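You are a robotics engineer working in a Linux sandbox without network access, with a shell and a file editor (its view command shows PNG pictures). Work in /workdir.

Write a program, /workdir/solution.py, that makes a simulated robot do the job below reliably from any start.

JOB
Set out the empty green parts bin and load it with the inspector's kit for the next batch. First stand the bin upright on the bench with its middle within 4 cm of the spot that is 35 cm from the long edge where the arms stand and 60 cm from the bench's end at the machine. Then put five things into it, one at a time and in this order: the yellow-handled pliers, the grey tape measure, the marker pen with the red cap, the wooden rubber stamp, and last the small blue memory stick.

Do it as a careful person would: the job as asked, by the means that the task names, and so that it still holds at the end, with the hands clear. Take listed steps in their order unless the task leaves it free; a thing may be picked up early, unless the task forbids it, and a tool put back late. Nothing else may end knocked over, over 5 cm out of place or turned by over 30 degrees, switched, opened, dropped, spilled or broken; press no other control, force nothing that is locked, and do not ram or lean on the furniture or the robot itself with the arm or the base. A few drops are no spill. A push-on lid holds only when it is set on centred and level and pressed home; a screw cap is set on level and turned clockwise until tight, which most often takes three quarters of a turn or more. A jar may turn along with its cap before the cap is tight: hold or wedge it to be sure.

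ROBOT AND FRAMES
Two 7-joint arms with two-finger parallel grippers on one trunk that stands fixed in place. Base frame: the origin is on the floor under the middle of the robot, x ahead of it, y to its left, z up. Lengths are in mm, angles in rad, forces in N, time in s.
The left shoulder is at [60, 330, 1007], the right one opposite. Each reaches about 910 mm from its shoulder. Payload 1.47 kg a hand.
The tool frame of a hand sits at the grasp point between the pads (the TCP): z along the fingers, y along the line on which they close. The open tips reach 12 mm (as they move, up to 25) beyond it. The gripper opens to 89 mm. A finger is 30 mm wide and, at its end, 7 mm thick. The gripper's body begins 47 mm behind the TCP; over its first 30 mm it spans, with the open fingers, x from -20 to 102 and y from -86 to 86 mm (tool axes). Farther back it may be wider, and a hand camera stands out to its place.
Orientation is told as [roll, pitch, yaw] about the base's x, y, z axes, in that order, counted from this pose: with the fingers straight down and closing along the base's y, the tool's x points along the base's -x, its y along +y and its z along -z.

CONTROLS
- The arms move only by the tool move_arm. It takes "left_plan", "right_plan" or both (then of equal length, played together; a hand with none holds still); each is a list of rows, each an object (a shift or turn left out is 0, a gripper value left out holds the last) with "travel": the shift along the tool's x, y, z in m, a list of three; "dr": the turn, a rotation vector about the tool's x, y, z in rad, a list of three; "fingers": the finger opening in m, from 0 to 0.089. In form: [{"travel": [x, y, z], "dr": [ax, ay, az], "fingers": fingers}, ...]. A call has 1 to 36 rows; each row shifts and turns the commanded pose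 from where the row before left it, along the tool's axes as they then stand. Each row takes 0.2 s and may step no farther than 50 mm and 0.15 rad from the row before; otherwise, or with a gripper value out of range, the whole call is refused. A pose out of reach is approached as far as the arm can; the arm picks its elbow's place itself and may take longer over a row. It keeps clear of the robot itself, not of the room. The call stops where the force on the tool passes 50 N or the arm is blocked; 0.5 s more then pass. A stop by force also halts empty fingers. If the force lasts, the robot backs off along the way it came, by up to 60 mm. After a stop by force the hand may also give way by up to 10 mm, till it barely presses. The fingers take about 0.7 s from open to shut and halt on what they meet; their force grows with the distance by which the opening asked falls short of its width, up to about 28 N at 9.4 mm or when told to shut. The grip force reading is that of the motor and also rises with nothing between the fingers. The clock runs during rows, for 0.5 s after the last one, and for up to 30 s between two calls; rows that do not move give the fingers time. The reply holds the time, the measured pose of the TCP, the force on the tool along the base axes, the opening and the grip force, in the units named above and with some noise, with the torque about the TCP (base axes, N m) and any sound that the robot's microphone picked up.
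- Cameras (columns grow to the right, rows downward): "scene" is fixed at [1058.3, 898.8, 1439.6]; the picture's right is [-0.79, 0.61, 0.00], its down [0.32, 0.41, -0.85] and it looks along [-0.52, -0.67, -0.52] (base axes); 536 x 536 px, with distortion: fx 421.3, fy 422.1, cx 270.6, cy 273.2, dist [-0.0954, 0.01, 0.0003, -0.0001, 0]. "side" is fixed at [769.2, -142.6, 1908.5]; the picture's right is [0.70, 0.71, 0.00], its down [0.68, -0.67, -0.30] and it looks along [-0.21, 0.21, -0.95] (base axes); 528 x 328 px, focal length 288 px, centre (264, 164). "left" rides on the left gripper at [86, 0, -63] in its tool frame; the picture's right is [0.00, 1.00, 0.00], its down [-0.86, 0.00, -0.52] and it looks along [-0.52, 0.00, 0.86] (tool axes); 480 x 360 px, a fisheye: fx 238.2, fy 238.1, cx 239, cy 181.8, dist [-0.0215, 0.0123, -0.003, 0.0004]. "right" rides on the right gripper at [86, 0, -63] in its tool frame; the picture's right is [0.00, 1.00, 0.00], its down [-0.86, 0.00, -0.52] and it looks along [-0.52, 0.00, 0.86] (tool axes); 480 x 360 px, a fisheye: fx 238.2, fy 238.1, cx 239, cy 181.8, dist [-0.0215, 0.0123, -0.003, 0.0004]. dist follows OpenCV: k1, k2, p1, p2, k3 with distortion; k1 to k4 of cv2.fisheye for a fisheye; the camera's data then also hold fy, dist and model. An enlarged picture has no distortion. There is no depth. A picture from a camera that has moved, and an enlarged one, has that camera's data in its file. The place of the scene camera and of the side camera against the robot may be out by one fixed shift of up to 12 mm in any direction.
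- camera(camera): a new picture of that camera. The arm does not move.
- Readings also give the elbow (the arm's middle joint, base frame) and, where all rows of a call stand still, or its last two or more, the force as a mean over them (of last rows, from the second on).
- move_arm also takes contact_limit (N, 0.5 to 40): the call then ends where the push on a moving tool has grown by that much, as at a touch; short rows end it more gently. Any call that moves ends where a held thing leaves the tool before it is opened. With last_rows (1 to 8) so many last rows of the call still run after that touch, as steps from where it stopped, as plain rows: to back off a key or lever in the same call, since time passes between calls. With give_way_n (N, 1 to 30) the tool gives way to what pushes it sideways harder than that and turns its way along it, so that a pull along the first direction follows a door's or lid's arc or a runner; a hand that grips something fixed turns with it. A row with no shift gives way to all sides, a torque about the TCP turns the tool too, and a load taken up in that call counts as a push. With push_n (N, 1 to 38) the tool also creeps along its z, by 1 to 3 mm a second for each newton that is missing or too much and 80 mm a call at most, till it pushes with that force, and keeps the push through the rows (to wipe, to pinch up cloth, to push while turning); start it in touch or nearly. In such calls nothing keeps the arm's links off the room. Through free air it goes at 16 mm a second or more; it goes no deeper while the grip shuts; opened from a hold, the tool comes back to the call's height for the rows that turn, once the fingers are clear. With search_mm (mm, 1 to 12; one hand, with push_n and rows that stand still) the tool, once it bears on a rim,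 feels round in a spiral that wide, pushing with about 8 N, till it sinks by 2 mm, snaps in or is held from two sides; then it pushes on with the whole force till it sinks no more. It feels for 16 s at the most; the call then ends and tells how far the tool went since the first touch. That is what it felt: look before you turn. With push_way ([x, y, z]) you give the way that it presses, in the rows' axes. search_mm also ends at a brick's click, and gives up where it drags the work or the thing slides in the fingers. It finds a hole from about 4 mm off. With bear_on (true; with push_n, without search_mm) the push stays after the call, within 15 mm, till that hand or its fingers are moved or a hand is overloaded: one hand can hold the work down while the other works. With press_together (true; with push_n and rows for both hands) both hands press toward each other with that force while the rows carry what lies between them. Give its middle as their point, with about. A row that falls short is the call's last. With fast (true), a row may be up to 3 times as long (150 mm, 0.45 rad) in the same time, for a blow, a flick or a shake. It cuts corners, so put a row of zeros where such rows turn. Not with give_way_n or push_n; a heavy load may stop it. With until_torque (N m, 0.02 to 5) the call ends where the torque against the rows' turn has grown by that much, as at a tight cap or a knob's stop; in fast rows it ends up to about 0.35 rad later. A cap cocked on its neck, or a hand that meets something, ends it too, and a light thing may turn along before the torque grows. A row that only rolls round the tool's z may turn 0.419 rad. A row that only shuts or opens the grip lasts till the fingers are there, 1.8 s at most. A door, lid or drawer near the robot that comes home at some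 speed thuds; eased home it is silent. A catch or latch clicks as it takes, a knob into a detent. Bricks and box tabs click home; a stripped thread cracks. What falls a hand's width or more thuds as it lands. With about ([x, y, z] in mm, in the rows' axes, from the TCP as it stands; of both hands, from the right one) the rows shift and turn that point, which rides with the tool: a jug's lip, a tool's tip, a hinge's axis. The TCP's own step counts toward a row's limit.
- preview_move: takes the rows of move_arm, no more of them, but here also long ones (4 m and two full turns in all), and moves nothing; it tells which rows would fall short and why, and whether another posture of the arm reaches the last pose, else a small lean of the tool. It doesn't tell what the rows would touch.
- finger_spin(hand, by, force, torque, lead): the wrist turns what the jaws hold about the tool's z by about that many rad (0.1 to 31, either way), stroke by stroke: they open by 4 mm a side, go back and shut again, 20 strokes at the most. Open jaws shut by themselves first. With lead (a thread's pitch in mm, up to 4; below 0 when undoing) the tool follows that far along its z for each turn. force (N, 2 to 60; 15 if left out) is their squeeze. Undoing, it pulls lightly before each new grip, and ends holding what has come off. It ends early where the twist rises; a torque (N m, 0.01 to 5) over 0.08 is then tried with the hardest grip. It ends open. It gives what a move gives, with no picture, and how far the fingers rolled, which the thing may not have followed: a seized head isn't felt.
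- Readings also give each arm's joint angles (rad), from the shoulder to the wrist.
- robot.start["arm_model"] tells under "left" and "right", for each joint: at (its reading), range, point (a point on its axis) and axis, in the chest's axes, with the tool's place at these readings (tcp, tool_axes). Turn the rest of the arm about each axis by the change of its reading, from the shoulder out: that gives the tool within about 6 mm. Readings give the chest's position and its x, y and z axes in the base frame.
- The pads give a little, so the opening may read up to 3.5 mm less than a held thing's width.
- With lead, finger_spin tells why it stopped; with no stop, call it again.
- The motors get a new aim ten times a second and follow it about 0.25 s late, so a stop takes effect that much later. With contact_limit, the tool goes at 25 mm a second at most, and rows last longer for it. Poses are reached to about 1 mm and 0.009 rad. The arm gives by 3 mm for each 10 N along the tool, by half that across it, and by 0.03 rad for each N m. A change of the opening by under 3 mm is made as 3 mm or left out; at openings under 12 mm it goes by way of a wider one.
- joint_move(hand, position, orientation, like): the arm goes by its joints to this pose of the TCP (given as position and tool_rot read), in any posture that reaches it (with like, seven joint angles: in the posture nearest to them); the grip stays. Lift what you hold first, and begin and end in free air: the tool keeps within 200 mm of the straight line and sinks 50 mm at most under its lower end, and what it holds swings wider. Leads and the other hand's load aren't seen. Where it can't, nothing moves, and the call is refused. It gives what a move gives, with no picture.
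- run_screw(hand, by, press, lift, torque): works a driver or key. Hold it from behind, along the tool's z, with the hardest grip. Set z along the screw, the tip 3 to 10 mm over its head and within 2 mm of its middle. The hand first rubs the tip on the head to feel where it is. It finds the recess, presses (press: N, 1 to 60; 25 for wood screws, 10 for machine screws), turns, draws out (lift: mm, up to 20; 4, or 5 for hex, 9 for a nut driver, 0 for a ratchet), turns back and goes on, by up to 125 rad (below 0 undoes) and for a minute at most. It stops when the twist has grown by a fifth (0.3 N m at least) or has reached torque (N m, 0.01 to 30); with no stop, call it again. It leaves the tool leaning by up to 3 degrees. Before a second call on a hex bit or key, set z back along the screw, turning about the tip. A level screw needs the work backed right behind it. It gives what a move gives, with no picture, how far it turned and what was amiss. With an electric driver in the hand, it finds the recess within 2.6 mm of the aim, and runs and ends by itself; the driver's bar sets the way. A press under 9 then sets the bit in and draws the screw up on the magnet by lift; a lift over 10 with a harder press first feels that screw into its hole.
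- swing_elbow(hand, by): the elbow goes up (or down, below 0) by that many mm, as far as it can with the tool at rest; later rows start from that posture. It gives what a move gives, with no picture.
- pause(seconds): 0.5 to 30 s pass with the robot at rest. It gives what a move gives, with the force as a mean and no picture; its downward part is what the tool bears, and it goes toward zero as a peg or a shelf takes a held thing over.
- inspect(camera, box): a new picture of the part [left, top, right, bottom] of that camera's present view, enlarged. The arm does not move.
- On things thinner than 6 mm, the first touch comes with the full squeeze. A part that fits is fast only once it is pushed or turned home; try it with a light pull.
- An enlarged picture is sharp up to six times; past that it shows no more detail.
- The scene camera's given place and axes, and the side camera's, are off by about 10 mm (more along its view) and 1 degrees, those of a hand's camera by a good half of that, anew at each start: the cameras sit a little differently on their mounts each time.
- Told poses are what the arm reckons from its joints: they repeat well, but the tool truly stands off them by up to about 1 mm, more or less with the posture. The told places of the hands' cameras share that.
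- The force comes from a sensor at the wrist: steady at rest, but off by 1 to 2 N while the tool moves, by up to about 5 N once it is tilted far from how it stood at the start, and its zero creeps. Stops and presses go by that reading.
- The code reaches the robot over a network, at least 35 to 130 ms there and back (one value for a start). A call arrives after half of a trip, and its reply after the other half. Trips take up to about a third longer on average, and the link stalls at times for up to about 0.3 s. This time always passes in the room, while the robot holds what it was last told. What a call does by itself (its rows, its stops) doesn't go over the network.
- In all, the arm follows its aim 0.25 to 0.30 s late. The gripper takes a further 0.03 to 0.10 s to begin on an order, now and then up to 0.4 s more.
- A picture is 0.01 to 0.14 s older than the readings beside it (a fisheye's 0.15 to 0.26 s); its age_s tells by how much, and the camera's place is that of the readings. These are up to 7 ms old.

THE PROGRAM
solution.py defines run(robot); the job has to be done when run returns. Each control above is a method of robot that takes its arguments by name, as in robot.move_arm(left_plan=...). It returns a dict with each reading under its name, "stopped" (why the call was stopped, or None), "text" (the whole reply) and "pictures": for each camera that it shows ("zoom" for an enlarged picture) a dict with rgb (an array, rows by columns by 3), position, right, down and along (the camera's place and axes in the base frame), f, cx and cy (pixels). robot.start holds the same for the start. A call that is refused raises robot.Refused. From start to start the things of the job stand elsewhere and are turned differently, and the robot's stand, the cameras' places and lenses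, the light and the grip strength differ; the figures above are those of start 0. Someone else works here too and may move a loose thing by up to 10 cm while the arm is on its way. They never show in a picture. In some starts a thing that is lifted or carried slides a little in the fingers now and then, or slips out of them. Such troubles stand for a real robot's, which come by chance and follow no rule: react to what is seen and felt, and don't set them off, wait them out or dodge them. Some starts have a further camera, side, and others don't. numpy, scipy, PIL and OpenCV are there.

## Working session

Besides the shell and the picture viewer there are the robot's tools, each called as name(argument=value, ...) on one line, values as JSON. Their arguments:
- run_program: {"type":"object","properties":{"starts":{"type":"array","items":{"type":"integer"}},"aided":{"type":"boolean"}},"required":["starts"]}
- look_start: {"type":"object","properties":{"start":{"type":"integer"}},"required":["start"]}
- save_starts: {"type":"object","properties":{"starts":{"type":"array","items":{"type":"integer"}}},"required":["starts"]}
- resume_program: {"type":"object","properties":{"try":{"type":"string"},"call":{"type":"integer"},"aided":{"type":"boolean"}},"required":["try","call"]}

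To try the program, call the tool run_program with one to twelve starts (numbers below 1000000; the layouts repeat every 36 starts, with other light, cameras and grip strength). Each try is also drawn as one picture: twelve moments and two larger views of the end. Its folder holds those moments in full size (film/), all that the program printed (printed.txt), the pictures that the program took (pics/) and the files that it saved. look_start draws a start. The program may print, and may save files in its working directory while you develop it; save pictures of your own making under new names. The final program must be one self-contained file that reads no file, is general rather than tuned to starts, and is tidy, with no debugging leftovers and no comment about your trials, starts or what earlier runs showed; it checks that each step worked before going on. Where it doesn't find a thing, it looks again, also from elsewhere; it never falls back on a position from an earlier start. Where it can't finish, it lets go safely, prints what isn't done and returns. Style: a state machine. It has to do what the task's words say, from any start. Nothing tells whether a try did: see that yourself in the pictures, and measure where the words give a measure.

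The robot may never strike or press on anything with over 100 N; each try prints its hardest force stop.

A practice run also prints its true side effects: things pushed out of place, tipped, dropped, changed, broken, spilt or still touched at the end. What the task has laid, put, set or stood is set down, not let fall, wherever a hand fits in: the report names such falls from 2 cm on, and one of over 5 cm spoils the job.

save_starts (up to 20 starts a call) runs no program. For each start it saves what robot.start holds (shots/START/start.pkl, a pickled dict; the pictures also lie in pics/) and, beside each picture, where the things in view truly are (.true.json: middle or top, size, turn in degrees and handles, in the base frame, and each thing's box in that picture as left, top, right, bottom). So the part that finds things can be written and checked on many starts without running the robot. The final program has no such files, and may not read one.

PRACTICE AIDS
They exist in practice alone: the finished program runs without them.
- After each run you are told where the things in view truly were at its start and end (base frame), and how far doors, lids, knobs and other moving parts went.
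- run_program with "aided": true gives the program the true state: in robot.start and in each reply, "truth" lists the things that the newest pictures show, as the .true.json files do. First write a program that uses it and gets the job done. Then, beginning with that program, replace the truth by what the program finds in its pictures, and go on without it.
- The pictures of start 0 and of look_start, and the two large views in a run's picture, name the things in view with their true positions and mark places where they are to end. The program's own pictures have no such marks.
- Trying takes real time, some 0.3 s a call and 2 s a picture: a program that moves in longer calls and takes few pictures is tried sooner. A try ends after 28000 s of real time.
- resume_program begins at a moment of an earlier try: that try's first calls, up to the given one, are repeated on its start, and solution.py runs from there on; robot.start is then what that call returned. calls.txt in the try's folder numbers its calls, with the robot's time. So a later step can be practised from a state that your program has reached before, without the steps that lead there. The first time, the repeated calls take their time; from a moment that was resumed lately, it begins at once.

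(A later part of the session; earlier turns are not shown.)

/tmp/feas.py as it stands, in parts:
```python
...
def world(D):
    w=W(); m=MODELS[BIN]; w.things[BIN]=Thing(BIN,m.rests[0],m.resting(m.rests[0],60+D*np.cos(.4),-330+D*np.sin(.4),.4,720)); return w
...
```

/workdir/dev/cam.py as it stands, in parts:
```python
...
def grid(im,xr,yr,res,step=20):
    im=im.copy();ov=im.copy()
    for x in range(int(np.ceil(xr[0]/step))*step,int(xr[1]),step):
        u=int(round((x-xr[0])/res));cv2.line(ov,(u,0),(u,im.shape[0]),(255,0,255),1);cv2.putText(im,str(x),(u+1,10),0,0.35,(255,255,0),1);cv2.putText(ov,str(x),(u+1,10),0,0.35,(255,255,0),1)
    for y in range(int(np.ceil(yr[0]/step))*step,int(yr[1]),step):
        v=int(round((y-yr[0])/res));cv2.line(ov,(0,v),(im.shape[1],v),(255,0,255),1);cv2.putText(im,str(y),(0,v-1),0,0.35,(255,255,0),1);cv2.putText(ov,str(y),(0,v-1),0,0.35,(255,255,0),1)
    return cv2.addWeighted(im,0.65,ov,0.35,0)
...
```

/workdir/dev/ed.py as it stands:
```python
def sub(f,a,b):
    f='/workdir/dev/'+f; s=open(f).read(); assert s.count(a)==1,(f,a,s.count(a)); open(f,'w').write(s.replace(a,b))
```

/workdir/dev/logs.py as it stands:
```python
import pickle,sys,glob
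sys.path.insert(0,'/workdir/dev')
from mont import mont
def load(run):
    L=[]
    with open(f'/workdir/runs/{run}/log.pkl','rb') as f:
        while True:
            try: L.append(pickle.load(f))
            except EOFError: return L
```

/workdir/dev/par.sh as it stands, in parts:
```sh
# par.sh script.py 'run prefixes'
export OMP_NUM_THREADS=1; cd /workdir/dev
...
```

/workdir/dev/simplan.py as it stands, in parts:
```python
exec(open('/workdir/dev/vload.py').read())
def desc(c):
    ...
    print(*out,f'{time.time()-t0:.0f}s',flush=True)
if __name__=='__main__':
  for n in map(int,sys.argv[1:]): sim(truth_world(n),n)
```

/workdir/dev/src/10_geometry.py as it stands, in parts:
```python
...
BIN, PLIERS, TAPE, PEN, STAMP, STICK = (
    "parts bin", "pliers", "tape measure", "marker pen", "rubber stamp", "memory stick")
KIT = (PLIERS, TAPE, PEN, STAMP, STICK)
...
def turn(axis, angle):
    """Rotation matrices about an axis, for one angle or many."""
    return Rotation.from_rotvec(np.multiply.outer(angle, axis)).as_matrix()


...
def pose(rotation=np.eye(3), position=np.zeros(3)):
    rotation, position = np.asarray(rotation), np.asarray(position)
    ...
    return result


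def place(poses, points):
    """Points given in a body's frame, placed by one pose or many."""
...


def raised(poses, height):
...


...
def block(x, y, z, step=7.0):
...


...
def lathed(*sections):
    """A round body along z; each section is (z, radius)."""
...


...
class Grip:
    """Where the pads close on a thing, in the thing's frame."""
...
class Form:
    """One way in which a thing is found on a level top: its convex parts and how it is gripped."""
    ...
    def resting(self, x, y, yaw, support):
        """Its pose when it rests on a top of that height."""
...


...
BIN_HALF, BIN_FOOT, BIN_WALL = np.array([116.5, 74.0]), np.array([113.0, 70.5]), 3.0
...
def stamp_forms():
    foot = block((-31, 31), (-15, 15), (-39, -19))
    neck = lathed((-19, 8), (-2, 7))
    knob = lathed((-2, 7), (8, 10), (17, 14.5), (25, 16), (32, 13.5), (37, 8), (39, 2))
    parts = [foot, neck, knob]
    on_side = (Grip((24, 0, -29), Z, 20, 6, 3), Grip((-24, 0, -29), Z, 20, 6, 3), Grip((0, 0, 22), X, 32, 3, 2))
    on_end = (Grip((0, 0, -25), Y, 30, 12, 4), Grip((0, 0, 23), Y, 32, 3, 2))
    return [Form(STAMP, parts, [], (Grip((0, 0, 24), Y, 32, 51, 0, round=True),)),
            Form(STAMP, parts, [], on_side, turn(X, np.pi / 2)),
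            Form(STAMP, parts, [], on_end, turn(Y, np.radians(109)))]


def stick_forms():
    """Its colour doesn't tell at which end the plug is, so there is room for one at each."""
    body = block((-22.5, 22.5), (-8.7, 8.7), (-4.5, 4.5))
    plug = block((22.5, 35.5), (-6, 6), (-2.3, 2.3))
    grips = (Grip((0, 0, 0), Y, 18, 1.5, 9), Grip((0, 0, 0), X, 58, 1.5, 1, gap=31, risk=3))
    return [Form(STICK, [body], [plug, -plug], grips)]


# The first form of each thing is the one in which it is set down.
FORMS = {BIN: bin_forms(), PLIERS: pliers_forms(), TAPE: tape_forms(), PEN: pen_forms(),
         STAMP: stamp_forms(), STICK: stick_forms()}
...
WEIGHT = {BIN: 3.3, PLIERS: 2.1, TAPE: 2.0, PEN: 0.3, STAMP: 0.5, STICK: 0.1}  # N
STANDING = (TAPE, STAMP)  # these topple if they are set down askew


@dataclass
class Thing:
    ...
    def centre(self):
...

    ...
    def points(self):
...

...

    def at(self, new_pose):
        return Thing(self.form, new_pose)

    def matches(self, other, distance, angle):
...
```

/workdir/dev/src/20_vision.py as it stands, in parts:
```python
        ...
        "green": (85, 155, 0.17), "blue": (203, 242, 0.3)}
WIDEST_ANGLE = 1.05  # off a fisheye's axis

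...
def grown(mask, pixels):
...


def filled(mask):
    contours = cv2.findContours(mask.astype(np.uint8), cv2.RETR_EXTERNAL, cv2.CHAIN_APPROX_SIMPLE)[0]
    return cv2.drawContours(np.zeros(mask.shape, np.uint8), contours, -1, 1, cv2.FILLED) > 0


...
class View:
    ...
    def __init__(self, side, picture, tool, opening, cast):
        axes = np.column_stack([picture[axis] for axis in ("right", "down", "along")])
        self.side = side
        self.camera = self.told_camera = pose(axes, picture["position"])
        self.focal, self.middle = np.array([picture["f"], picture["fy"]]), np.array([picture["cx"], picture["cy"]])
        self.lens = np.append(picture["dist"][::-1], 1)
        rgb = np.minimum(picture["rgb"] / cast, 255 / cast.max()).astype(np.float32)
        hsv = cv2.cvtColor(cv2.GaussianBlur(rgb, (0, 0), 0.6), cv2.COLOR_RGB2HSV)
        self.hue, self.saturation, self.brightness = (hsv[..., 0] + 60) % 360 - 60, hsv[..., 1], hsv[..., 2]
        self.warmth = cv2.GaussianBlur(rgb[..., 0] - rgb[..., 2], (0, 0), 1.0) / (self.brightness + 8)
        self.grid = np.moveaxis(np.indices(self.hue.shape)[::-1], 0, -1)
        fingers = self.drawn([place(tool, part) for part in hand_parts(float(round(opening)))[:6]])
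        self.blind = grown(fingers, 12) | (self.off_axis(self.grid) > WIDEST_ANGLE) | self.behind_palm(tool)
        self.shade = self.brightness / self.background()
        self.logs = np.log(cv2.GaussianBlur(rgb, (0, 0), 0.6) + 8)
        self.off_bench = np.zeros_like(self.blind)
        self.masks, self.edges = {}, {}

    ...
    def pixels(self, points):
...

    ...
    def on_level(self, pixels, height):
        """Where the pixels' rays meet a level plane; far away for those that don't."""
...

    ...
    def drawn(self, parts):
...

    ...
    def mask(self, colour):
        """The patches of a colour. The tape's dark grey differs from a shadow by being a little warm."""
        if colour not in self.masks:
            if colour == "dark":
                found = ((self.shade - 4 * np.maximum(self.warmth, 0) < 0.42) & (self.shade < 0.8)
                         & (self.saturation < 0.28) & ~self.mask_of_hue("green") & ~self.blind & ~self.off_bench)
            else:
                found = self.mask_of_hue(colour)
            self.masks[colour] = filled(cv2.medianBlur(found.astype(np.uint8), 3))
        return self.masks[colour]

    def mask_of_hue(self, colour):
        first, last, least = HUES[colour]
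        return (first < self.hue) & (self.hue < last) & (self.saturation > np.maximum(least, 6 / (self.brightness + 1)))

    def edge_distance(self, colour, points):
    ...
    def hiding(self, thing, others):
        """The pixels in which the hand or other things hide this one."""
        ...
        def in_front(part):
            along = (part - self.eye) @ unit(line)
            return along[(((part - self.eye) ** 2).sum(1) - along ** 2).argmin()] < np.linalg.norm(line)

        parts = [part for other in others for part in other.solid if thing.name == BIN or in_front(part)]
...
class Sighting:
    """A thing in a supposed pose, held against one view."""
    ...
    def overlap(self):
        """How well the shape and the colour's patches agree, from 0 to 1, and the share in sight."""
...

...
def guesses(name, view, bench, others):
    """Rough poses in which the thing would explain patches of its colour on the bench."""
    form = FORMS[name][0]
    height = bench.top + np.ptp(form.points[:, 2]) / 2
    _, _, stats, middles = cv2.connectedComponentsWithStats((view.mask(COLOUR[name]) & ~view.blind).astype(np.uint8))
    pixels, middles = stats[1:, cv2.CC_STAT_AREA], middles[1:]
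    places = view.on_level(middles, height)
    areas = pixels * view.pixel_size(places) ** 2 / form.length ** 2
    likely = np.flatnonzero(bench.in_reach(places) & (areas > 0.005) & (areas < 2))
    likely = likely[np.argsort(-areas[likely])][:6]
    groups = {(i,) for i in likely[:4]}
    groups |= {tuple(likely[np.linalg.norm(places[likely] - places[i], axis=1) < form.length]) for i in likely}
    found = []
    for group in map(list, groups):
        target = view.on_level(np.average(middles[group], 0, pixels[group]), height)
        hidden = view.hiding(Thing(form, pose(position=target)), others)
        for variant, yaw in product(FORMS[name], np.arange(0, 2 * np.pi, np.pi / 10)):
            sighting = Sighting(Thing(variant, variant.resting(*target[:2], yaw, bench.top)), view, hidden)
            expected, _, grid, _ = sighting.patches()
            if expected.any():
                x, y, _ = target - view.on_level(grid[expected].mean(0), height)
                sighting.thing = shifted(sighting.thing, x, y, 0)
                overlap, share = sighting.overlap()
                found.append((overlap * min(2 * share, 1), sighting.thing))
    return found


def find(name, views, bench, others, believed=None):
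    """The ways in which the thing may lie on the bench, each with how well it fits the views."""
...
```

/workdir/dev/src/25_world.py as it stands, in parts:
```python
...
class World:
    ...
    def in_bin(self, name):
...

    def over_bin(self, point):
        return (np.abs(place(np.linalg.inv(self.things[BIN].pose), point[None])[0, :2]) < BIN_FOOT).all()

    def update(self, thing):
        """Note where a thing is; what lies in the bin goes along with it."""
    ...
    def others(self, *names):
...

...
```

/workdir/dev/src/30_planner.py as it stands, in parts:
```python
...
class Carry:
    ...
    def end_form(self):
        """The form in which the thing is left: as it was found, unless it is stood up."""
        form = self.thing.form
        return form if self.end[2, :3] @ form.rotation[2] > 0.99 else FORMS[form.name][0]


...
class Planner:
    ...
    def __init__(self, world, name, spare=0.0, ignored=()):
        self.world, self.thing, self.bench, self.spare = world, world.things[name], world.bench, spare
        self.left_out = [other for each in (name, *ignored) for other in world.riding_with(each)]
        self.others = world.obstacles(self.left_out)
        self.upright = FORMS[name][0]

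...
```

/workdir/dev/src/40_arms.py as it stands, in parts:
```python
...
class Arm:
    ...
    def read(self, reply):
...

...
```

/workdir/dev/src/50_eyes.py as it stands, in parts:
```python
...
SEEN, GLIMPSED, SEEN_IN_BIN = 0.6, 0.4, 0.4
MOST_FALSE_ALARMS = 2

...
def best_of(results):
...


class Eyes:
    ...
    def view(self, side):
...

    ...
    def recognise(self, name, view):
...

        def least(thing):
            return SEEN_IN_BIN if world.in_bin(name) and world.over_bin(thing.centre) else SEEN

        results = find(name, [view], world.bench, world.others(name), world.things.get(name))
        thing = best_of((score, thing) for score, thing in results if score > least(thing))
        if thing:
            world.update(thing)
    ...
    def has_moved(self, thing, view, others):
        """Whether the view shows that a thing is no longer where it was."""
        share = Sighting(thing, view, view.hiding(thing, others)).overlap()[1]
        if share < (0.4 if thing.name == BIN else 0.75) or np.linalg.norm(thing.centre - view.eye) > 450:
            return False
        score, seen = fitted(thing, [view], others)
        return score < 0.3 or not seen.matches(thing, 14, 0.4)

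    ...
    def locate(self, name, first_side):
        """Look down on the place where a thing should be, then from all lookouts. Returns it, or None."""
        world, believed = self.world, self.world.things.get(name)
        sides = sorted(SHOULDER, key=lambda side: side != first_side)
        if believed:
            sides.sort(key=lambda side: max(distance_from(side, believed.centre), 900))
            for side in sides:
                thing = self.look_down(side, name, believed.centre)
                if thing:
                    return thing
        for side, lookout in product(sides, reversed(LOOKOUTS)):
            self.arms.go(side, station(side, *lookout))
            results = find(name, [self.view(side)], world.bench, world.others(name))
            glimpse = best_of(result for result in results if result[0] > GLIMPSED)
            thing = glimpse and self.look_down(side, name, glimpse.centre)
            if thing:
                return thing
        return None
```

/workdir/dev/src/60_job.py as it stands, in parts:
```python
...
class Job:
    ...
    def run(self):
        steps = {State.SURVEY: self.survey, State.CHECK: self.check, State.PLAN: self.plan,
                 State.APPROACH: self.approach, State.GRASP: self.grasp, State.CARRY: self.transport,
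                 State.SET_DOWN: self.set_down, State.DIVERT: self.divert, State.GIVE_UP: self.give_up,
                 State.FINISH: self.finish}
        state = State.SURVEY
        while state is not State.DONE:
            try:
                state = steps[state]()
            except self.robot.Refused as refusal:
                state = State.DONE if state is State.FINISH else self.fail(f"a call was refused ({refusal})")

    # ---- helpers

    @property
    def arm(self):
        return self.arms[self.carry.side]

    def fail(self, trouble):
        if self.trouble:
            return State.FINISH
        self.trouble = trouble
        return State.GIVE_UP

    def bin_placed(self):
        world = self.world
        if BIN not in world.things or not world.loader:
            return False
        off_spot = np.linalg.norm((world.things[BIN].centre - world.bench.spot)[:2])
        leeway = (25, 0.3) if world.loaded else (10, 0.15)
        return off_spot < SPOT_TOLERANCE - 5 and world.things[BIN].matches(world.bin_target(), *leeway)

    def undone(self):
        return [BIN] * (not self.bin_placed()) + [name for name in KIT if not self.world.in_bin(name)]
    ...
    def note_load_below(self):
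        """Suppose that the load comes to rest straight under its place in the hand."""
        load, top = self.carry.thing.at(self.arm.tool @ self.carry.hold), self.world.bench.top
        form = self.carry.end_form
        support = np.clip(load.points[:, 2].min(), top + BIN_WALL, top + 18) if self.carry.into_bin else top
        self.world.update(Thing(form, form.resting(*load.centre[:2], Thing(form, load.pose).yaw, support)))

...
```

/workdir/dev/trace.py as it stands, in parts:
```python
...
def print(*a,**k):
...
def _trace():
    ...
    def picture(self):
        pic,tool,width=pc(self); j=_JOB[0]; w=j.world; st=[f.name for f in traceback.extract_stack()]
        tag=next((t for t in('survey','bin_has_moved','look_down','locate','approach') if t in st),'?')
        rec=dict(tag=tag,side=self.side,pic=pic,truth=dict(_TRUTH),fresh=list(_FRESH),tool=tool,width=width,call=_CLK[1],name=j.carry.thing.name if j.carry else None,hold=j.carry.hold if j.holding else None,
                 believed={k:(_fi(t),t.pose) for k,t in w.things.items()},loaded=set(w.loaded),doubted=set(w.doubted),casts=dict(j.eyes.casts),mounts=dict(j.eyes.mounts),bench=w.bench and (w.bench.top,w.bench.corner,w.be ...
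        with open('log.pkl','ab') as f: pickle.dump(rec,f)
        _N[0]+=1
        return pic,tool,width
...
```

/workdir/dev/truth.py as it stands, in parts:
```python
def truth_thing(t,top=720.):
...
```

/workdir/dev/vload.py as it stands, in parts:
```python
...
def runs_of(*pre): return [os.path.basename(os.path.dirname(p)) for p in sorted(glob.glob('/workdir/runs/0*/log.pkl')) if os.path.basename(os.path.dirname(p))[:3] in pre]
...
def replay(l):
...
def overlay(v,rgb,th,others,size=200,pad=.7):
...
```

View /tmp/m.png

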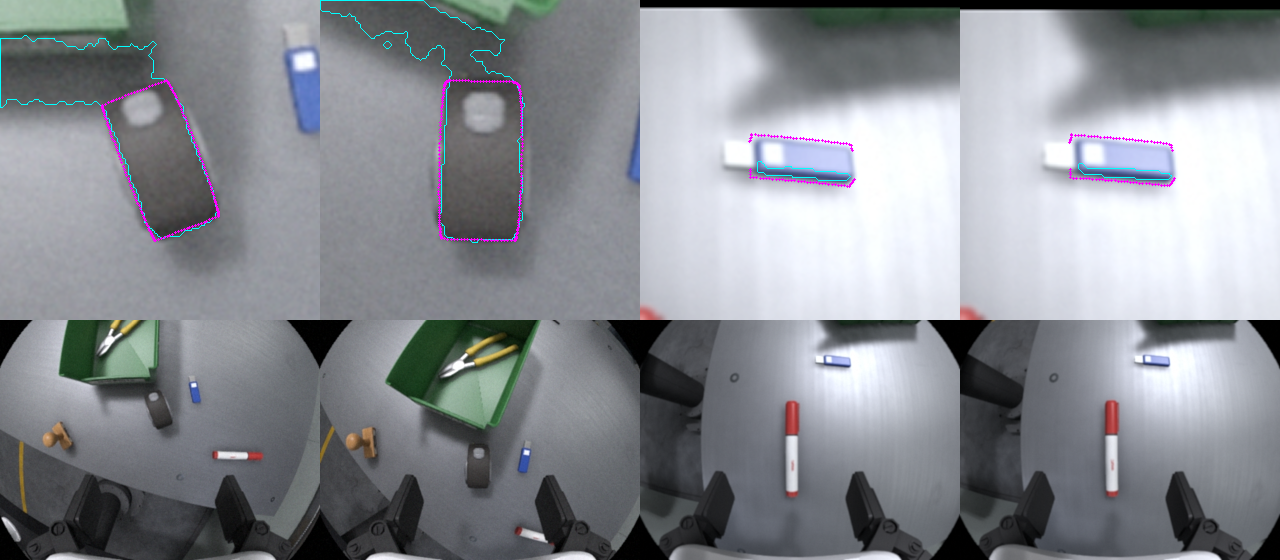

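```bash
cd /workdir/dev; export OMP_NUM_THREADS=1; python - <<'E'
exec(open('vload.py').read())
for run in runs_of('013','014'):
    L=load(run); A=[];B=[]
    for l in L:
        if l['tag'] not in('approach','look_down') or TAPE not in l['fresh']: continue
        w,v=replay(l); t=l['truth'][TAPE]
        if t['tilt']>5: continue
        th=truth_thing(t,w.bench.top); th=th.at(raised(th.pose,t['centre'][2]-753))
        if np.linalg.norm(th.centre-v.eye)>450: continue
        d=v.drawn(th.parts); hid=v.hiding(th,w.others(TAPE))
        rgb=cv2.GaussianBlur((l['pic']['rgb']/l['casts'][l['side']]).astype(np.float32),(0,0),1.)
        gr=(rgb[...,1]-(rgb[...,0]+rgb[...,2])/2)/(v.brightness+8)
        F=np.dstack([v.shade,v.warmth,gr,v.brightness])
        inside=~grown(~d,3)&~hid; 
        bin_=w.things[BIN]; near=grown(v.drawn(bin_.parts),40)&~grown(v.drawn([p for o in w.things.values() for p in o.parts]+th.parts),4)&v.mask('dark')
        A.append(F[inside&v.mask('dark')]); B.append(F[near])
    A=np.vstack(A);B=np.vstack(B)
    print(run,'tape',len(A),np.percentile(A,[10,50,90],axis=0).T.round(3).tolist())
    if len(B): print('       shadow',len(B),np.percentile(B,[10,50,90],axis=0).T.round(3).tolist())
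E
```

```text
013_start38 tape 19417 [[0.321, 0.493, 0.653], [0.013, 0.088, 0.108], [-0.012, -0.001, 0.014], [41.079, 66.693, 98.021]]
       shadow 11094 [[0.254, 0.338, 0.413], [-0.016, -0.001, 0.021], [0.006, 0.028, 0.056], [48.082, 64.487, 84.95]]
013_start44 tape 12281 [[0.327, 0.482, 0.637], [0.05, 0.083, 0.098], [-0.005, 0.002, 0.024], [40.572, 61.171, 82.032]]
       shadow 7378 [[0.267, 0.329, 0.408], [-0.015, -0.008, 0.007], [0.011, 0.034, 0.053], [43.568, 61.864, 80.748]]
014_start44 tape 18559 [[0.333, 0.481, 0.62], [0.035, 0.081, 0.095], [-0.006, 0.001, 0.017], [41.716, 58.982, 83.057]]
       shadow 16479 [[0.281, 0.344, 0.408], [-0.013, -0.008, 0.004], [0.014, 0.028, 0.046], [48.446, 62.952, 80.814]]
014_start72 tape 30001 [[0.258, 0.444, 0.626], [0.036, 0.081, 0.1], [-0.011, 0.002, 0.027], [34.147, 62.752, 88.926]]
       shadow 12618 [[0.296, 0.387, 0.462], [-0.015, 0.009, 0.172], [0.001, 0.021, 0.049], [44.069, 56.8, 70.761]]
014_start73 tape 17602 [[0.277, 0.435, 0.627], [0.016, 0.079, 0.106], [-0.017, -0.0, 0.025], [31.006, 51.585, 70.898]]
       shadow 14813 [[0.262, 0.341, 0.414], [-0.025, -0.006, 0.013], [0.002, 0.022, 0.044], [41.352, 52.472, 67.402]]
014_start74 tape 18942 [[0.327, 0.482, 0.639], [0.011, 0.086, 0.101], [-0.005, 0.004, 0.018], [39.83, 58.227, 77.453]]
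       shadow 18247 [[0.214, 0.304, 0.404], [-0.012, -0.003, 0.01], [0.013, 0.034, 0.07], [40.537, 49.733, 70.56]]
014_start75 tape 12232 [[0.306, 0.518, 0.668], [0.018, 0.089, 0.104], [-0.005, 0.003, 0.036], [36.108, 59.434, 81.69]]
       shadow 12406 [[0.26, 0.339, 0.417], [-0.005, 0.004, 0.015], [0.015, 0.031, 0.048], [43.524, 56.13, 72.746]]
014_start76 tape 15064 [[0.262, 0.453, 0.609], [0.055, 0.09, 0.11], [-0.013, -0.001, 0.022], [32.723, 53.716, 73.199]]
       shadow 23486 [[0.226, 0.32, 0.434], [-0.007, 0.008, 0.03], [0.008, 0.028, 0.056], [37.823, 49.59, 65.824]]
```

```bash
cd /workdir/dev; export OMP_NUM_THREADS=1; python - <<'E'
from ed import sub
sub('src/20_vision.py','''        self.warmth = cv2.GaussianBlur(rgb[..., 0] - rgb[..., 2], (0, 0), 1.0) / (self.brightness + 8)
''','''        self.warmth = cv2.GaussianBlur(rgb @ WARMTH, (0, 0), 1.0) / (self.brightness + 8)
''')
sub('src/20_vision.py','''WIDEST_ANGLE = 1.05''','''WARMTH = np.float32([1.0, -0.5, -0.5])
CLEAR_CHROMA = 36.0  # a colour this far from grey counts even where glare makes it pale
WIDEST_ANGLE = 1.05''')
sub('src/20_vision.py','''(self.shade - 4 * np.maximum(self.warmth, 0) < 0.42)''','''(self.shade - K_W * self.warmth < K_T)''')
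sub('src/20_vision.py','''        return (first < self.hue) & (self.hue < last) & (self.saturation > np.maximum(least, 6 / (self.brightness + 1)))
''','''        chroma = self.saturation * self.brightness
        return (first < self.hue) & (self.hue < last) & (chroma > np.clip(least * self.brightness, 6, CLEAR_CHROMA))
''')
E
cat > vreg.py <<'E'
# vreg.py 'run prefixes' names 'python statements' : finds things in logged looks without a prior
exec(open('/workdir/dev/vload.py').read())
def cases(pre,names):
    for run in runs_of(*pre):
        L=load(run)
        for i,l in enumerate(L):
            if l['tag'] not in('approach','look_down'): continue
            for n in names:
                if n in l['fresh']: yield run,i,l,n
def truth_of(l,n,w):
    t=l['truth'][n]; th=truth_thing(t,w.bench.top)
    return th.at(raised(th.pose,t['centre'][2]-720+w.bench.top-th.centre[2])) if n in w.loaded else th
def one(a):
    run,i,l,n=a; w,v=replay(l); th=truth_of(l,n,w)
    if np.linalg.norm(th.centre-v.eye)>400 or Sighting(th,v,v.hiding(th,w.others(n) if n not in w.loaded else [w.things[BIN]])).overlap()[1]<.9: return
    if any(np.linalg.norm(truth_thing(l['truth'][o]).centre[:2]-w.things[o].centre[:2])>20 for o in l['fresh'] if o in FORMS and o!=n): return
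    if n in w.loaded and any(KIT.index(o)>KIT.index(n) for o in w.loaded): return
    R=sorted(find(n,[v],w.bench,w.others(n)),key=lambda r:-r[0]); 
    if not R: return run,i,n,n in w.loaded,0,99,0,0
    s,f=R[0]; rival=max([s for s,t in R if np.linalg.norm((t.centre-th.centre)[:2])>30],default=0)
    return run,i,n,n in w.loaded,s,np.linalg.norm((f.centre-th.centre)[:2])-(7 if n==STICK else 0),rival,FORMS[n].index(f.form)
if __name__=='__main__':
    import multiprocessing as mp
    names=[n for n in FORMS if n.split()[-1] in sys.argv[2] or sys.argv[2]=='all']
    C=list(cases(sys.argv[1].split(),names))
    for st in sys.argv[3:] or ['']:
        exec(st)
        with mp.get_context('fork').Pool(2) as p: R=[r for r in p.map(one,C,4) if r]
        print('==',st)
        for n in names:
            for inb in(False,True):
                r=[x for x in R if x[2]==n and x[3]==inb]
                if r: print(f"{n:13s} {'in ' if inb else 'out'} n{len(r)} score",np.percentile([x[4] for x in r],[0,10,50]),'err',np.percentile([x[5] for x in r],[50,90,100]),'rival %.2f'%max(x[6] for x in r),'bad',[(x[0][1:3]+'_'+x[0][9:],x[1],round(float(x[4]),2),round(x[5]),x[7]) for x in r if x[5]>(12 if inb else 6) or x[4]<(.45 if inb else .65)][:8])
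E
time python vreg.py '013 014' measure 'K_W=5;K_T=.42' 'K_W=5;K_T=.35' 'K_W=8;K_T=.3' 'K_W=8;K_T=.2;WARMTH=np.float32([1,-.7,-.3])' 'K_W=4;K_T=.42;WARMTH=np.float32([1,0,-1])'
```

```text
== K_W=5;K_T=.42
tape measure  out n40 score [0.47 0.62 0.81] err [ 1.2   5.41 29.32] rival 0.55 bad [('13_44', 15, 0.62, 1, 0), ('14_44', 15, 0.63, 1, 0), ('14_72', 11, 0.6, 0, 0), ('14_72', 14, 0.61, 1, 0), ('14_72', 18, 0.47, 29, 0), ('14_73', 14, 0.71, 7, 0), ('14_75', 14, 0.58, 10, 1)]
tape measure  in  n7 score [0.71 0.72 0.75] err [1.04 1.98 2.35] rival 0.65 bad []
== K_W=5;K_T=.35
tape measure  out n40 score [0.53 0.58 0.72] err [ 1.36  5.72 13.43] rival 0.56 bad [('13_38', 11, 0.6, 6, 0), ('13_44', 15, 0.58, 1, 0), ('14_44', 9, 0.58, 2, 0), ('14_44', 15, 0.59, 1, 0), ('14_72', 11, 0.55, 1, 0), ('14_72', 14, 0.53, 13, 0), ('14_73', 11, 0.59, 8, 0), ('14_73', 12, 0.63, 2, 0)]
tape measure  in  n7 score [0.68 0.68 0.72] err [1.39 1.99 2.5 ] rival 0.64 bad []
== K_W=8;K_T=.3
tape measure  out n40 score [0.55 0.59 0.81] err [1.33 5.42 8.17] rival 0.56 bad [('13_38', 11, 0.7, 6, 0), ('13_38', 15, 0.6, 1, 0), ('13_44', 15, 0.59, 1, 0), ('14_44', 9, 0.65, 2, 0), ('14_44', 15, 0.59, 1, 0), ('14_72', 11, 0.56, 1, 0), ('14_72', 14, 0.55, 2, 0), ('14_73', 11, 0.66, 8, 0)]
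tape measure  in  n7 score [0.67 0.68 0.7 ] err [1.84 2.4  3.06] rival 0.65 bad []
== K_W=8;K_T=.2;WARMTH=np.float32([1,-.7,-.3])
tape measure  out n40 score [0.45 0.5  0.66] err [ 1.87  7.66 32.16] rival 0.52 bad [('13_38', 11, 0.52, 5, 0), ('13_38', 15, 0.52, 1, 0), ('13_44', 15, 0.48, 1, 0), ('14_44', 9, 0.5, 3, 0), ('14_44', 15, 0.5, 2, 0), ('14_72', 11, 0.46, 10, 0), ('14_72', 12, 0.59, 6, 0), ('14_72', 14, 0.49, 14, 0)]
tape measure  in  n7 score [0.52 0.53 0.57] err [  3.52 426.12 430.36] rival 0.65 bad [('13_44', 19, 0.54, 430, 1), ('14_44', 19, 0.62, 423, 0), ('14_72', 21, 0.65, 420, 0)]
== K_W=4;K_T=.42;WARMTH=np.float32([1,0,-1])
tape measure  out n40 score [0.34 0.62 0.81] err [ 1.3   6.95 34.5 ] rival 0.58 bad [('13_44', 15, 0.62, 1, 0), ('14_44', 15, 0.63, 1, 0), ('14_72', 11, 0.6, 0, 0), ('14_72', 14, 0.62, 1, 0), ('14_72', 18, 0.34, 35, 1), ('14_72', 19, 0.51, 34, 0), ('14_73', 11, 0.68, 8, 0), ('14_73', 14, 0.72, 7, 0)]
tape measure  in  n7 score [0.75 0.75 0.78] err [1.01 1.85 1.97] rival 0.65 bad []
real	0m43.932s
user	1m16.655s
sys	0m9.321s
```

```bash
cd /workdir/dev; export OMP_NUM_THREADS=1; cat > vshow.py <<'E'
# vshow.py name 'statements' run:idx ...
__name__='x'; exec(open('/workdir/dev/vreg.py').read())
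n=[n for n in FORMS if n.split()[-1]==sys.argv[1]][0]; exec(sys.argv[2]); ims=[]
for a in sys.argv[3:]:
    r,i=a.split(':'); r='0'+r.replace('_','_start') if len(r.split('_')[0])==2 else r; l=load(r)[int(i)]; w,v=replay(l)
    R=sorted(find(n,[v],w.bench,w.others(n),w.things.get(n)),key=lambda r:-r[0]); th=truth_of(l,n,w) if n in l['fresh'] else R[0][1]
    im=overlay(v,l['pic']['rgb'],th,w.others(n),250,1.1); cv2.putText(im,a+' %.2f'%R[0][0],(2,14),0,.5,(255,255,0),1); ims.append(im)
    print(a,th.centre.round(),[(round(float(s),2),FORMS[n].index(t.form),t.centre.round().tolist()) for s,t in R[:3]])
while len(ims)%5: ims.append(ims[0]*0)
cv2.imwrite('/tmp/m.png',np.vstack([np.hstack(ims[k:k+5]) for k in range(0,len(ims),5)])[...,::-1])
E
python vshow.py measure 'K_W=6;K_T=.4' 13_44:15 14_44:15 14_72:11 14_72:14 14_72:18 14_73:14 14_75:14 13_38:11 14_73:11 14_72:21
```

```text
13_44:15 [ 823. -231.  752.] [(0.67, 0, [823.0, -232.0, 752.0]), (0.67, 0, [823.0, -232.0, 752.0]), (0.62, 0, [823.0, -232.0, 752.0])]
14_44:15 [ 823. -231.  753.] [(0.68, 0, [822.0, -232.0, 753.0]), (0.68, 0, [822.0, -232.0, 753.0]), (0.63, 0, [822.0, -232.0, 753.0])]
14_72:11 [ 879. -241.  752.] [(0.65, 0, [879.0, -241.0, 752.0]), (0.64, 0, [879.0, -241.0, 752.0]), (0.59, 0, [879.0, -241.0, 752.0])]
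14_72:14 [ 879. -241.  752.] [(0.66, 0, [878.0, -240.0, 752.0]), (0.66, 0, [878.0, -240.0, 752.0]), (0.61, 0, [878.0, -240.0, 752.0])]
14_72:18 [ 676. -135.  752.] [(0.84, 0, [677.0, -134.0, 752.0]), (0.84, 0, [677.0, -134.0, 752.0]), (0.83, 0, [678.0, -134.0, 752.0])]
14_73:14 [ 899. -256.  753.] [(0.76, 0, [905.0, -260.0, 753.0]), (0.76, 0, [905.0, -260.0, 753.0]), (0.76, 0, [906.0, -260.0, 753.0])]
14_75:14 [ 857. -311.  752.] [(0.58, 1, [848.0, -313.0, 734.0]), (0.58, 0, [858.0, -308.0, 752.0]), (0.57, 0, [852.0, -301.0, 752.0])]
13_38:11 [ 786. -144.  753.] [(0.77, 0, [792.0, -146.0, 753.0]), (0.77, 0, [792.0, -146.0, 753.0]), (0.76, 0, [788.0, -146.0, 753.0])]
14_73:11 [ 899. -256.  753.] [(0.74, 0, [905.0, -259.0, 753.0]), (0.74, 0, [906.0, -260.0, 753.0]), (0.74, 0, [904.0, -259.0, 753.0])]
14_72:21 [756. -55. 756.] [(0.74, 0, [756.0, -55.0, 752.0]), (0.74, 0, [756.0, -55.0, 752.0]), (0.74, 0, [757.0, -55.0, 752.0])]
```

View /tmp/m.png

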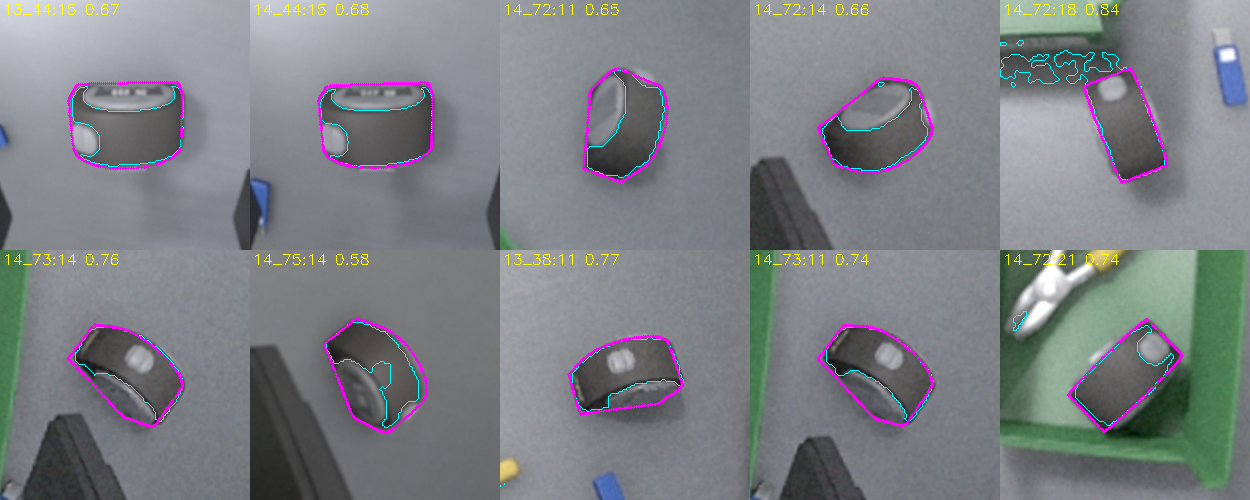

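```bash
cd /workdir/dev; export OMP_NUM_THREADS=1; python - <<'E'
from ed import sub
sub('src/20_vision.py','''def filled(mask):
    contours = cv2.findContours(mask.astype(np.uint8), cv2.RETR_EXTERNAL, cv2.CHAIN_APPROX_SIMPLE)[0]
    return cv2.drawContours(np.zeros(mask.shape, np.uint8), contours, -1, 1, cv2.FILLED) > 0
''','''def filled(mask, convex):
    """The patches without their holes, and if they should be convex, without their notches."""
    canvas = np.zeros(mask.shape, np.uint8)
    for contour in cv2.findContours(mask, cv2.RETR_EXTERNAL, cv2.CHAIN_APPROX_SIMPLE)[0]:
        hull = cv2.convexHull(contour)
        notched = convex and cv2.contourArea(hull) < K_H * cv2.contourArea(contour)
        cv2.fillPoly(canvas, [hull if notched else contour], 1)
    return canvas > 0
''')
sub('src/20_vision.py','''filled(cv2.medianBlur(found.astype(np.uint8), 3))''','''filled(cv2.medianBlur(found.astype(np.uint8), K_M if colour == "dark" else 3), colour == "dark")''')
E
time python vreg.py '013 014' measure 'K_W=6;K_T=.4;K_H=1.6;K_M=3' 'K_W=6;K_T=.4;K_H=1.6;K_M=5' 'K_W=6;K_T=.4;K_H=1.4;K_M=3' 'K_W=8;K_T=.35;K_H=1.6;K_M=3' 'K_W=8;K_T=.3;K_H=1.6;K_M=3' 'K_W=6;K_T=.35;K_H=1.8;K_M=3' 'K_W=8;K_T=.35;K_H=1.6;K_M=5' 
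```

```text
== K_W=6;K_T=.4;K_H=1.6;K_M=3
tape measure  out n40 score [0.44 0.78 0.91] err [ 1.39  4.28 21.42] rival 0.56 bad [('14_72', 18, 0.44, 21, 1), ('14_75', 14, 0.72, 7, 0)]
tape measure  in  n7 score [0.78 0.79 0.8 ] err [0.77 1.73 2.07] rival 0.71 bad []
== K_W=6;K_T=.4;K_H=1.6;K_M=5
tape measure  out n40 score [0.63 0.8  0.9 ] err [ 1.41  4.79 12.38] rival 0.56 bad [('14_72', 18, 0.63, 12, 0), ('14_73', 14, 0.82, 6, 0), ('14_75', 14, 0.7, 7, 0)]
tape measure  in  n7 score [0.77 0.77 0.78] err [1.11 1.67 2.19] rival 0.71 bad []
== K_W=6;K_T=.4;K_H=1.4;K_M=3
tape measure  out n40 score [0.58 0.63 0.91] err [ 1.21  4.28 10.94] rival 0.56 bad [('13_44', 15, 0.62, 1, 0), ('14_44', 15, 0.63, 1, 0), ('14_72', 14, 0.61, 1, 0), ('14_72', 18, 0.6, 11, 0), ('14_75', 14, 0.58, 9, 1)]
tape measure  in  n7 score [0.78 0.79 0.8 ] err [0.77 1.73 2.07] rival 0.71 bad []
== K_W=8;K_T=.35;K_H=1.6;K_M=3
tape measure  out n40 score [0.61 0.74 0.9 ] err [1.37 3.52 7.54] rival 0.57 bad [('14_73', 12, 0.63, 2, 0), ('14_75', 11, 0.61, 3, 0), ('14_75', 14, 0.72, 8, 0)]
tape measure  in  n7 score [0.76 0.77 0.79] err [0.86 1.8  2.06] rival 0.71 bad []
== K_W=8;K_T=.3;K_H=1.6;K_M=3
tape measure  out n40 score [0.55 0.73 0.89] err [1.47 4.35 6.25] rival 0.56 bad [('13_38', 15, 0.6, 1, 0), ('14_73', 12, 0.6, 2, 0), ('14_75', 11, 0.55, 3, 0), ('14_75', 14, 0.69, 6, 0)]
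tape measure  in  n7 score [0.73 0.73 0.78] err [1.03 1.87 2.17] rival 0.73 bad []
== K_W=6;K_T=.35;K_H=1.8;K_M=3
tape measure  out n40 score [0.58 0.75 0.89] err [1.4  4.09 8.12] rival 0.56 bad [('14_73', 12, 0.63, 2, 0), ('14_75', 11, 0.58, 4, 0), ('14_75', 14, 0.71, 8, 0)]
tape measure  in  n7 score [0.76 0.77 0.8 ] err [1.08 1.75 2.21] rival 0.72 bad []
== K_W=8;K_T=.35;K_H=1.6;K_M=5
tape measure  out n40 score [0.6  0.73 0.89] err [1.53 3.9  6.58] rival 0.56 bad [('13_38', 15, 0.62, 1, 0), ('14_73', 11, 0.8, 6, 0), ('14_73', 12, 0.6, 3, 0), ('14_73', 14, 0.8, 6, 0), ('14_75', 11, 0.6, 3, 0), ('14_75', 14, 0.7, 7, 0)]
tape measure  in  n7 score [0.73 0.73 0.77] err [1.05 1.76 2.35] rival 0.70 bad []
real	0m55.765s
user	1m37.884s
sys	0m11.775s
```

```bash
cd /workdir/dev; export OMP_NUM_THREADS=1; python vreg.py '013 014' measure 'K_W=12;K_T=.3;K_H=1.6;K_M=3' 'K_W=10;K_T=.35;K_H=1.7;K_M=3' 'K_W=14;K_T=.35;K_H=1.7;K_M=3'; python - <<'E'
exec(open('vload.py').read())
K_W=10;K_T=.35;K_H=1.7;K_M=3
L=load('014_start72'); ims=[]
for i in (28,29):
    l=L[i]; w,v=replay(l); print(l['truth'][STAMP])
    R=sorted(find(STAMP,[v],w.bench,w.others(STAMP)),key=lambda r:-r[0]); print([(round(float(s),2),FORMS[STAMP].index(t.form),t.centre.round().tolist()) for s,t in R[:5]])
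    ims.append(overlay(v,l['pic']['rgb'],R[0][1],w.others(STAMP),360,.8)); ims.append(l['pic']['rgb'])
cv2.imwrite('/tmp/m.png',np.hstack(ims)[...,::-1])
E
```

```text
== K_W=12;K_T=.3;K_H=1.6;K_M=3
tape measure  out n40 score [0.59 0.74 0.9 ] err [1.44 4.4  7.46] rival 0.56 bad [('13_38', 15, 0.62, 1, 0), ('14_73', 12, 0.6, 3, 0), ('14_75', 11, 0.59, 3, 0), ('14_75', 14, 0.72, 7, 0)]
tape measure  in  n7 score [0.74 0.76 0.78] err [  0.99 172.96 429.2 ] rival 0.79 bad [('14_44', 19, 0.79, 429, 1)]
== K_W=10;K_T=.35;K_H=1.7;K_M=3
tape measure  out n40 score [0.64 0.81 0.91] err [1.59 3.66 7.46] rival 0.57 bad [('14_73', 12, 0.64, 2, 0), ('14_75', 14, 0.72, 7, 0)]
tape measure  in  n7 score [0.76 0.77 0.79] err [0.86 1.72 1.99] rival 0.75 bad []
== K_W=14;K_T=.35;K_H=1.7;K_M=3
tape measure  out n40 score [0.64 0.81 0.91] err [1.62 3.93 6.03] rival 0.57 bad [('14_73', 12, 0.64, 2, 0), ('14_73', 14, 0.83, 6, 0)]
tape measure  in  n7 score [0.76 0.77 0.79] err [0.86 1.69 1.91] rival 0.75 bad []
{'name': 'rubber stamp', 'centre': [579.0, 73.0, 736.0], 'size': [62.0, 32.0, 78.0], 'yaw': -175.0, 'tilt': 89, 'foot_top_z': [719.0, 752.0], 'handles': [[577.0, 95.0, 736.0]]}
[(0.67, 1, [578.0, 74.0, 735.0]), (0.65, 1, [578.0, 75.0, 735.0]), (0.59, 0, [586.0, 74.0, 758.0]), (0.59, 0, [586.0, 74.0, 758.0]), (0.55, 0, [586.0, 74.0, 758.0])]
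{'name': 'rubber stamp', 'centre': [579.0, 73.0, 736.0], 'size': [62.0, 32.0, 78.0], 'yaw': -175.0, 'tilt': 89, 'foot_top_z': [719.0, 752.0], 'handles': [[577.0, 95.0, 736.0]]}
[(0.75, 1, [579.0, 71.0, 735.0]), (0.75, 1, [580.0, 71.0, 735.0]), (0.67, 2, [579.0, 74.0, 742.0]), (0.57, 2, [584.0, 77.0, 742.0]), (0.5, 2, [580.0, 63.0, 742.0])]
```

View /tmp/m.png

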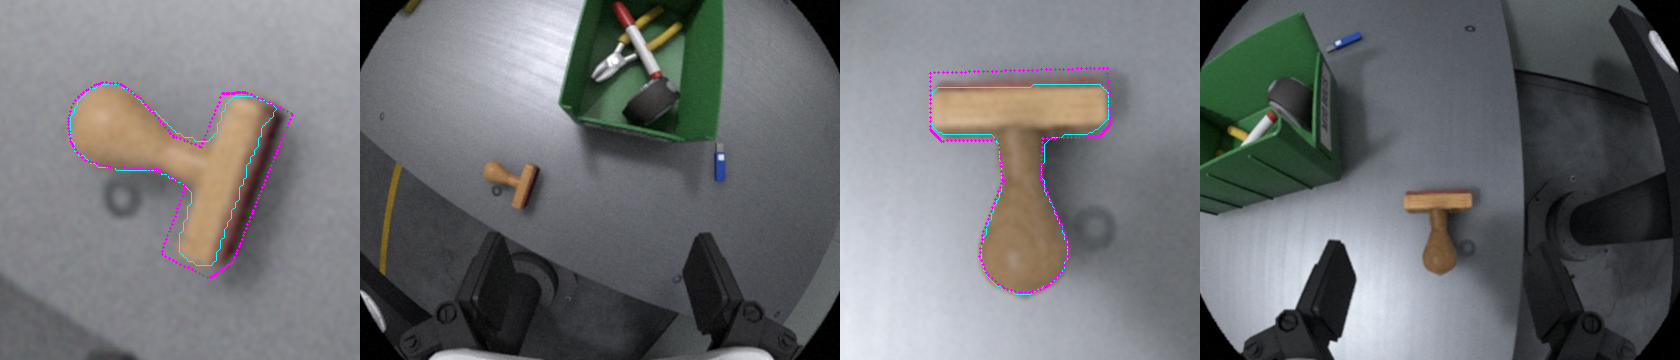

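```bash
cd /workdir/dev; export OMP_NUM_THREADS=1; python - <<'E'
from ed import sub
V='src/20_vision.py'; G='src/10_geometry.py'
sub(V,'K_H * cv2','1.7 * cv2'); sub(V,'K_W * self.warmth < K_T','12 * self.warmth < 0.35'); sub(V,'K_M if colour == "dark" else 3','3')
sub(G,'''    foot = block((-31, 31), (-15, 15), (-39, -19))
    neck = lathed((-19, 8), (-2, 7))
''','''    sole = block((-30, 30), (-14, 14), (-39, -34))
    foot = block((-31, 31), (-15, 15), (-34, -20))
    neck = lathed((-20, 7.5), (-2, 7))
''')
sub(G,'''    return [Form(STAMP, parts, [], (Grip((0, 0, 24), Y, 32, 51, 0, round=True),)),
            Form(STAMP, parts, [], on_side, turn(X, np.pi / 2)),
            Form(STAMP, parts, [], on_end, turn(Y, np.radians(109)))]''','''    return [Form(STAMP, parts, [sole], (Grip((0, 0, 24), Y, 32, 51, 0, round=True),)),
            Form(STAMP, parts, [sole], on_side, turn(X, np.pi / 2)),
            Form(STAMP, parts, [sole], on_end, turn(Y, np.radians(109)))]''')
sub(G,'''    grips = (Grip((0, 0, 0), Y, 18, 1.5, 9), Grip((0, 0, 0), X, 58, 1.5, 1, gap=31, risk=3))
    return [Form(STICK, [body], [plug, -plug], grips)]
''','''    by_ends = Grip((0, 0, 0), X, 58, 1.5, 1, gap=31, risk=3)
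    return [Form(STICK, [body], [plug, -plug], (Grip((0, 0, 0), Y, 18, 1.5, 9), by_ends)),
            Form(STICK, [body], [plug, -plug], (Grip((0, 0, 0), Z, 9, 2, 9), by_ends), turn(X, np.pi / 2))]
''')
sub(G,'''# The first form of each thing is the one in which it is set down.
''','''# The first form of each thing is its usual one.
''')
sub(G,'''STANDING = (TAPE, STAMP)  # these topple if they are set down askew
''','''STANDING = (TAPE, STAMP)  # these topple if they are set down askew
HEAP = {PEN: 14.0, STICK: 14.0}  # how high over the bin's floor these come to lie on the pliers
''')
sub(G,'''    def at(self, new_pose):
        return Thing(self.form, new_pose)
''','''    @property
    def upright(self):
        """The form in which it is loaded: the stick goes in as it lies."""
        return self.form if self.name == STICK else FORMS[self.name][0]

    def at(self, new_pose):
        return Thing(self.form, new_pose)

    def encloses(self, point):
        """Whether this is the bin, and the point lies over its floor."""
        return self.name == BIN and (np.abs((point - self.centre) @ self.pose[:3, :2]) < BIN_FOOT).all()
''')
W='src/25_world.py'
sub(W,'''    def over_bin(self, point):
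        return (np.abs(place(np.linalg.inv(self.things[BIN].pose), point[None])[0, :2]) < BIN_FOOT).all()

''','''    def over_bin(self, point):
        return self.things[BIN].encloses(point)

''')
sub(W,'''    @property
    def machine(self):''','''    def support(self, name, point, others):
        """The height at which a thing comes to rest under a point: on the top, or in the bin."""
        return self.top + any(other.encloses(point) for other in others) * (BIN_WALL + HEAP.get(name, 0))

    @property
    def machine(self):''')
sub(V,'''        target = view.on_level(np.average(middles[group], 0, pixels[group]), height)
''','''        middle = np.average(middles[group], 0, pixels[group])
        support = bench.support(name, view.on_level(middle, height), others)
        target = view.on_level(middle, height + support - bench.top)
''')
sub(V,'variant.resting(*target[:2], yaw, bench.top)','variant.resting(*target[:2], yaw, support)')
sub(V,'view.on_level(grid[expected].mean(0), height)','view.on_level(grid[expected].mean(0), target[2])')
sub(V,'''argmin()] < np.linalg.norm(line)
''','''argmin()] < np.linalg.norm(line) - 12
''')
P='src/30_planner.py'
sub(P,'self.upright = FORMS[name][0]','self.upright = self.thing.upright')
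sub(P,'''        return form if self.end[2, :3] @ form.rotation[2] > 0.99 else FORMS[form.name][0]''','''        return form if self.end[2, :3] @ form.rotation[2] > 0.99 else self.thing.upright''')
J='src/60_job.py'
sub(J,'''        load, top = self.carry.thing.at(self.arm.tool @ self.carry.hold), self.world.bench.top
        form = self.carry.end_form
        support = np.clip(load.points[:, 2].min(), top + BIN_WALL, top + 18) if self.carry.into_bin else top
''','''        load, form = self.carry.thing.at(self.arm.tool @ self.carry.hold), self.carry.end_form
        support = self.world.bench.support(load.name, load.centre, self.world.others(load.name))
''')
E_='src/50_eyes.py'
sub(E_,'''        def least(thing):
            return SEEN_IN_BIN if world.in_bin(name) and world.over_bin(thing.centre) else SEEN

        results = find(name, [view], world.bench, world.others(name), world.things.get(name))
        thing = best_of((score, thing) for score, thing in results if score > least(thing))
''','''        def seen(score, thing):
            least = SEEN_IN_BIN if BIN in world.things and world.over_bin(thing.centre) else SEEN
            return score > least and np.linalg.norm(thing.centre - view.eye) < CLOSE_BY

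        def doubt(thing):
            return np.linalg.norm(thing.centre - believed.centre) / 1500 if believed else 0

        results = find(name, [view], world.bench, world.others(name), believed)
        thing = best_of((score - doubt(thing), thing) for score, thing in results if seen(score, thing))
''')
sub(E_,'''        world = self.world

        def seen''','''        world, believed = self.world, self.world.things.get(name)

        def seen''')
sub(E_,'''np.linalg.norm(thing.centre - view.eye) > 450''','''np.linalg.norm(thing.centre - view.eye) > CLOSE_BY''')
sub(E_,'''MOST_FALSE_ALARMS = 2''','''CLOSE_BY = 450.0
MOST_FALSE_ALARMS = 2''')
E
sed -i 's/m=FORMS\[t\[.name.\]\]\[0\]; yaw/m=FORMS[t["name"]][int(t["name"] in(STICK,STAMP,TAPE) and 75<t["tilt"]<105)]; yaw/' truth.py; head -3 truth.py; time python vreg.py '013 014' all
```

```text
def truth_thing(t,top=720.):
    m=FORMS[t["name"]][int(t["name"] in(STICK,STAMP,TAPE) and 75<t["tilt"]<105)]; yaw=np.radians(t['yaw']+(90 if t['name']==BIN else 0))
    c=np.array(t['centre'],float)
== 
parts bin     out n12 score [0.9  0.9  0.92] err [1.7  2.8  2.86] rival 0.22 bad []
pliers        out n25 score [0.79 0.82 0.85] err [1.27 2.71 9.18] rival 0.66 bad [('13_38', 9, 0.81, 9, 3)]
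pliers        in  n9 score [0.87 0.87 0.87] err [0.8 4.4 6.1] rival 0.68 bad []
tape measure  out n40 score [0.65 0.81 0.91] err [1.59 3.89 7.17] rival 0.57 bad [('14_73', 12, 0.65, 2, 0), ('14_73', 14, 0.83, 6, 0), ('14_75', 14, 0.72, 7, 0)]
tape measure  in  n7 score [0.74 0.75 0.77] err [  0.87 172.04 427.06] rival 0.76 bad [('14_44', 19, 0.76, 427, 1)]
marker pen    out n27 score [0.78 0.8  0.85] err [ 1.73 86.04 89.34] rival 0.94 bad [('13_44', 15, 0.93, 86, 0), ('13_44', 16, 0.91, 86, 0), ('14_44', 8, 0.94, 86, 0), ('14_44', 15, 0.92, 86, 0), ('14_44', 16, 0.91, 86, 0), ('14_73', 16, 0.9, 89, 0)]
marker pen    in  n12 score [0.77 0.84 0.85] err [ 0.96 83.55 92.44] rival 0.90 bad [('13_44', 23, 0.9, 92, 0), ('14_44', 27, 0.9, 92, 0)]
rubber stamp  out n36 score [0.83 0.85 0.9 ] err [1.13 2.77 5.13] rival 0.73 bad []
rubber stamp  in  n13 score [0.69 0.7  0.76] err [1.6  3.34 3.54] rival 0.17 bad []
memory stick  out n65 score [0.63 0.76 0.88] err [-5.58 -4.31 -0.73] rival 0.00 bad [('13_44', 20, 0.63, -5, 1)]
memory stick  in  n5 score [0.81 0.82 0.88] err [-6.48 -5.2  -4.36] rival 0.00 bad []
real	0m51.812s
user	1m30.415s
sys	0m11.497s
```

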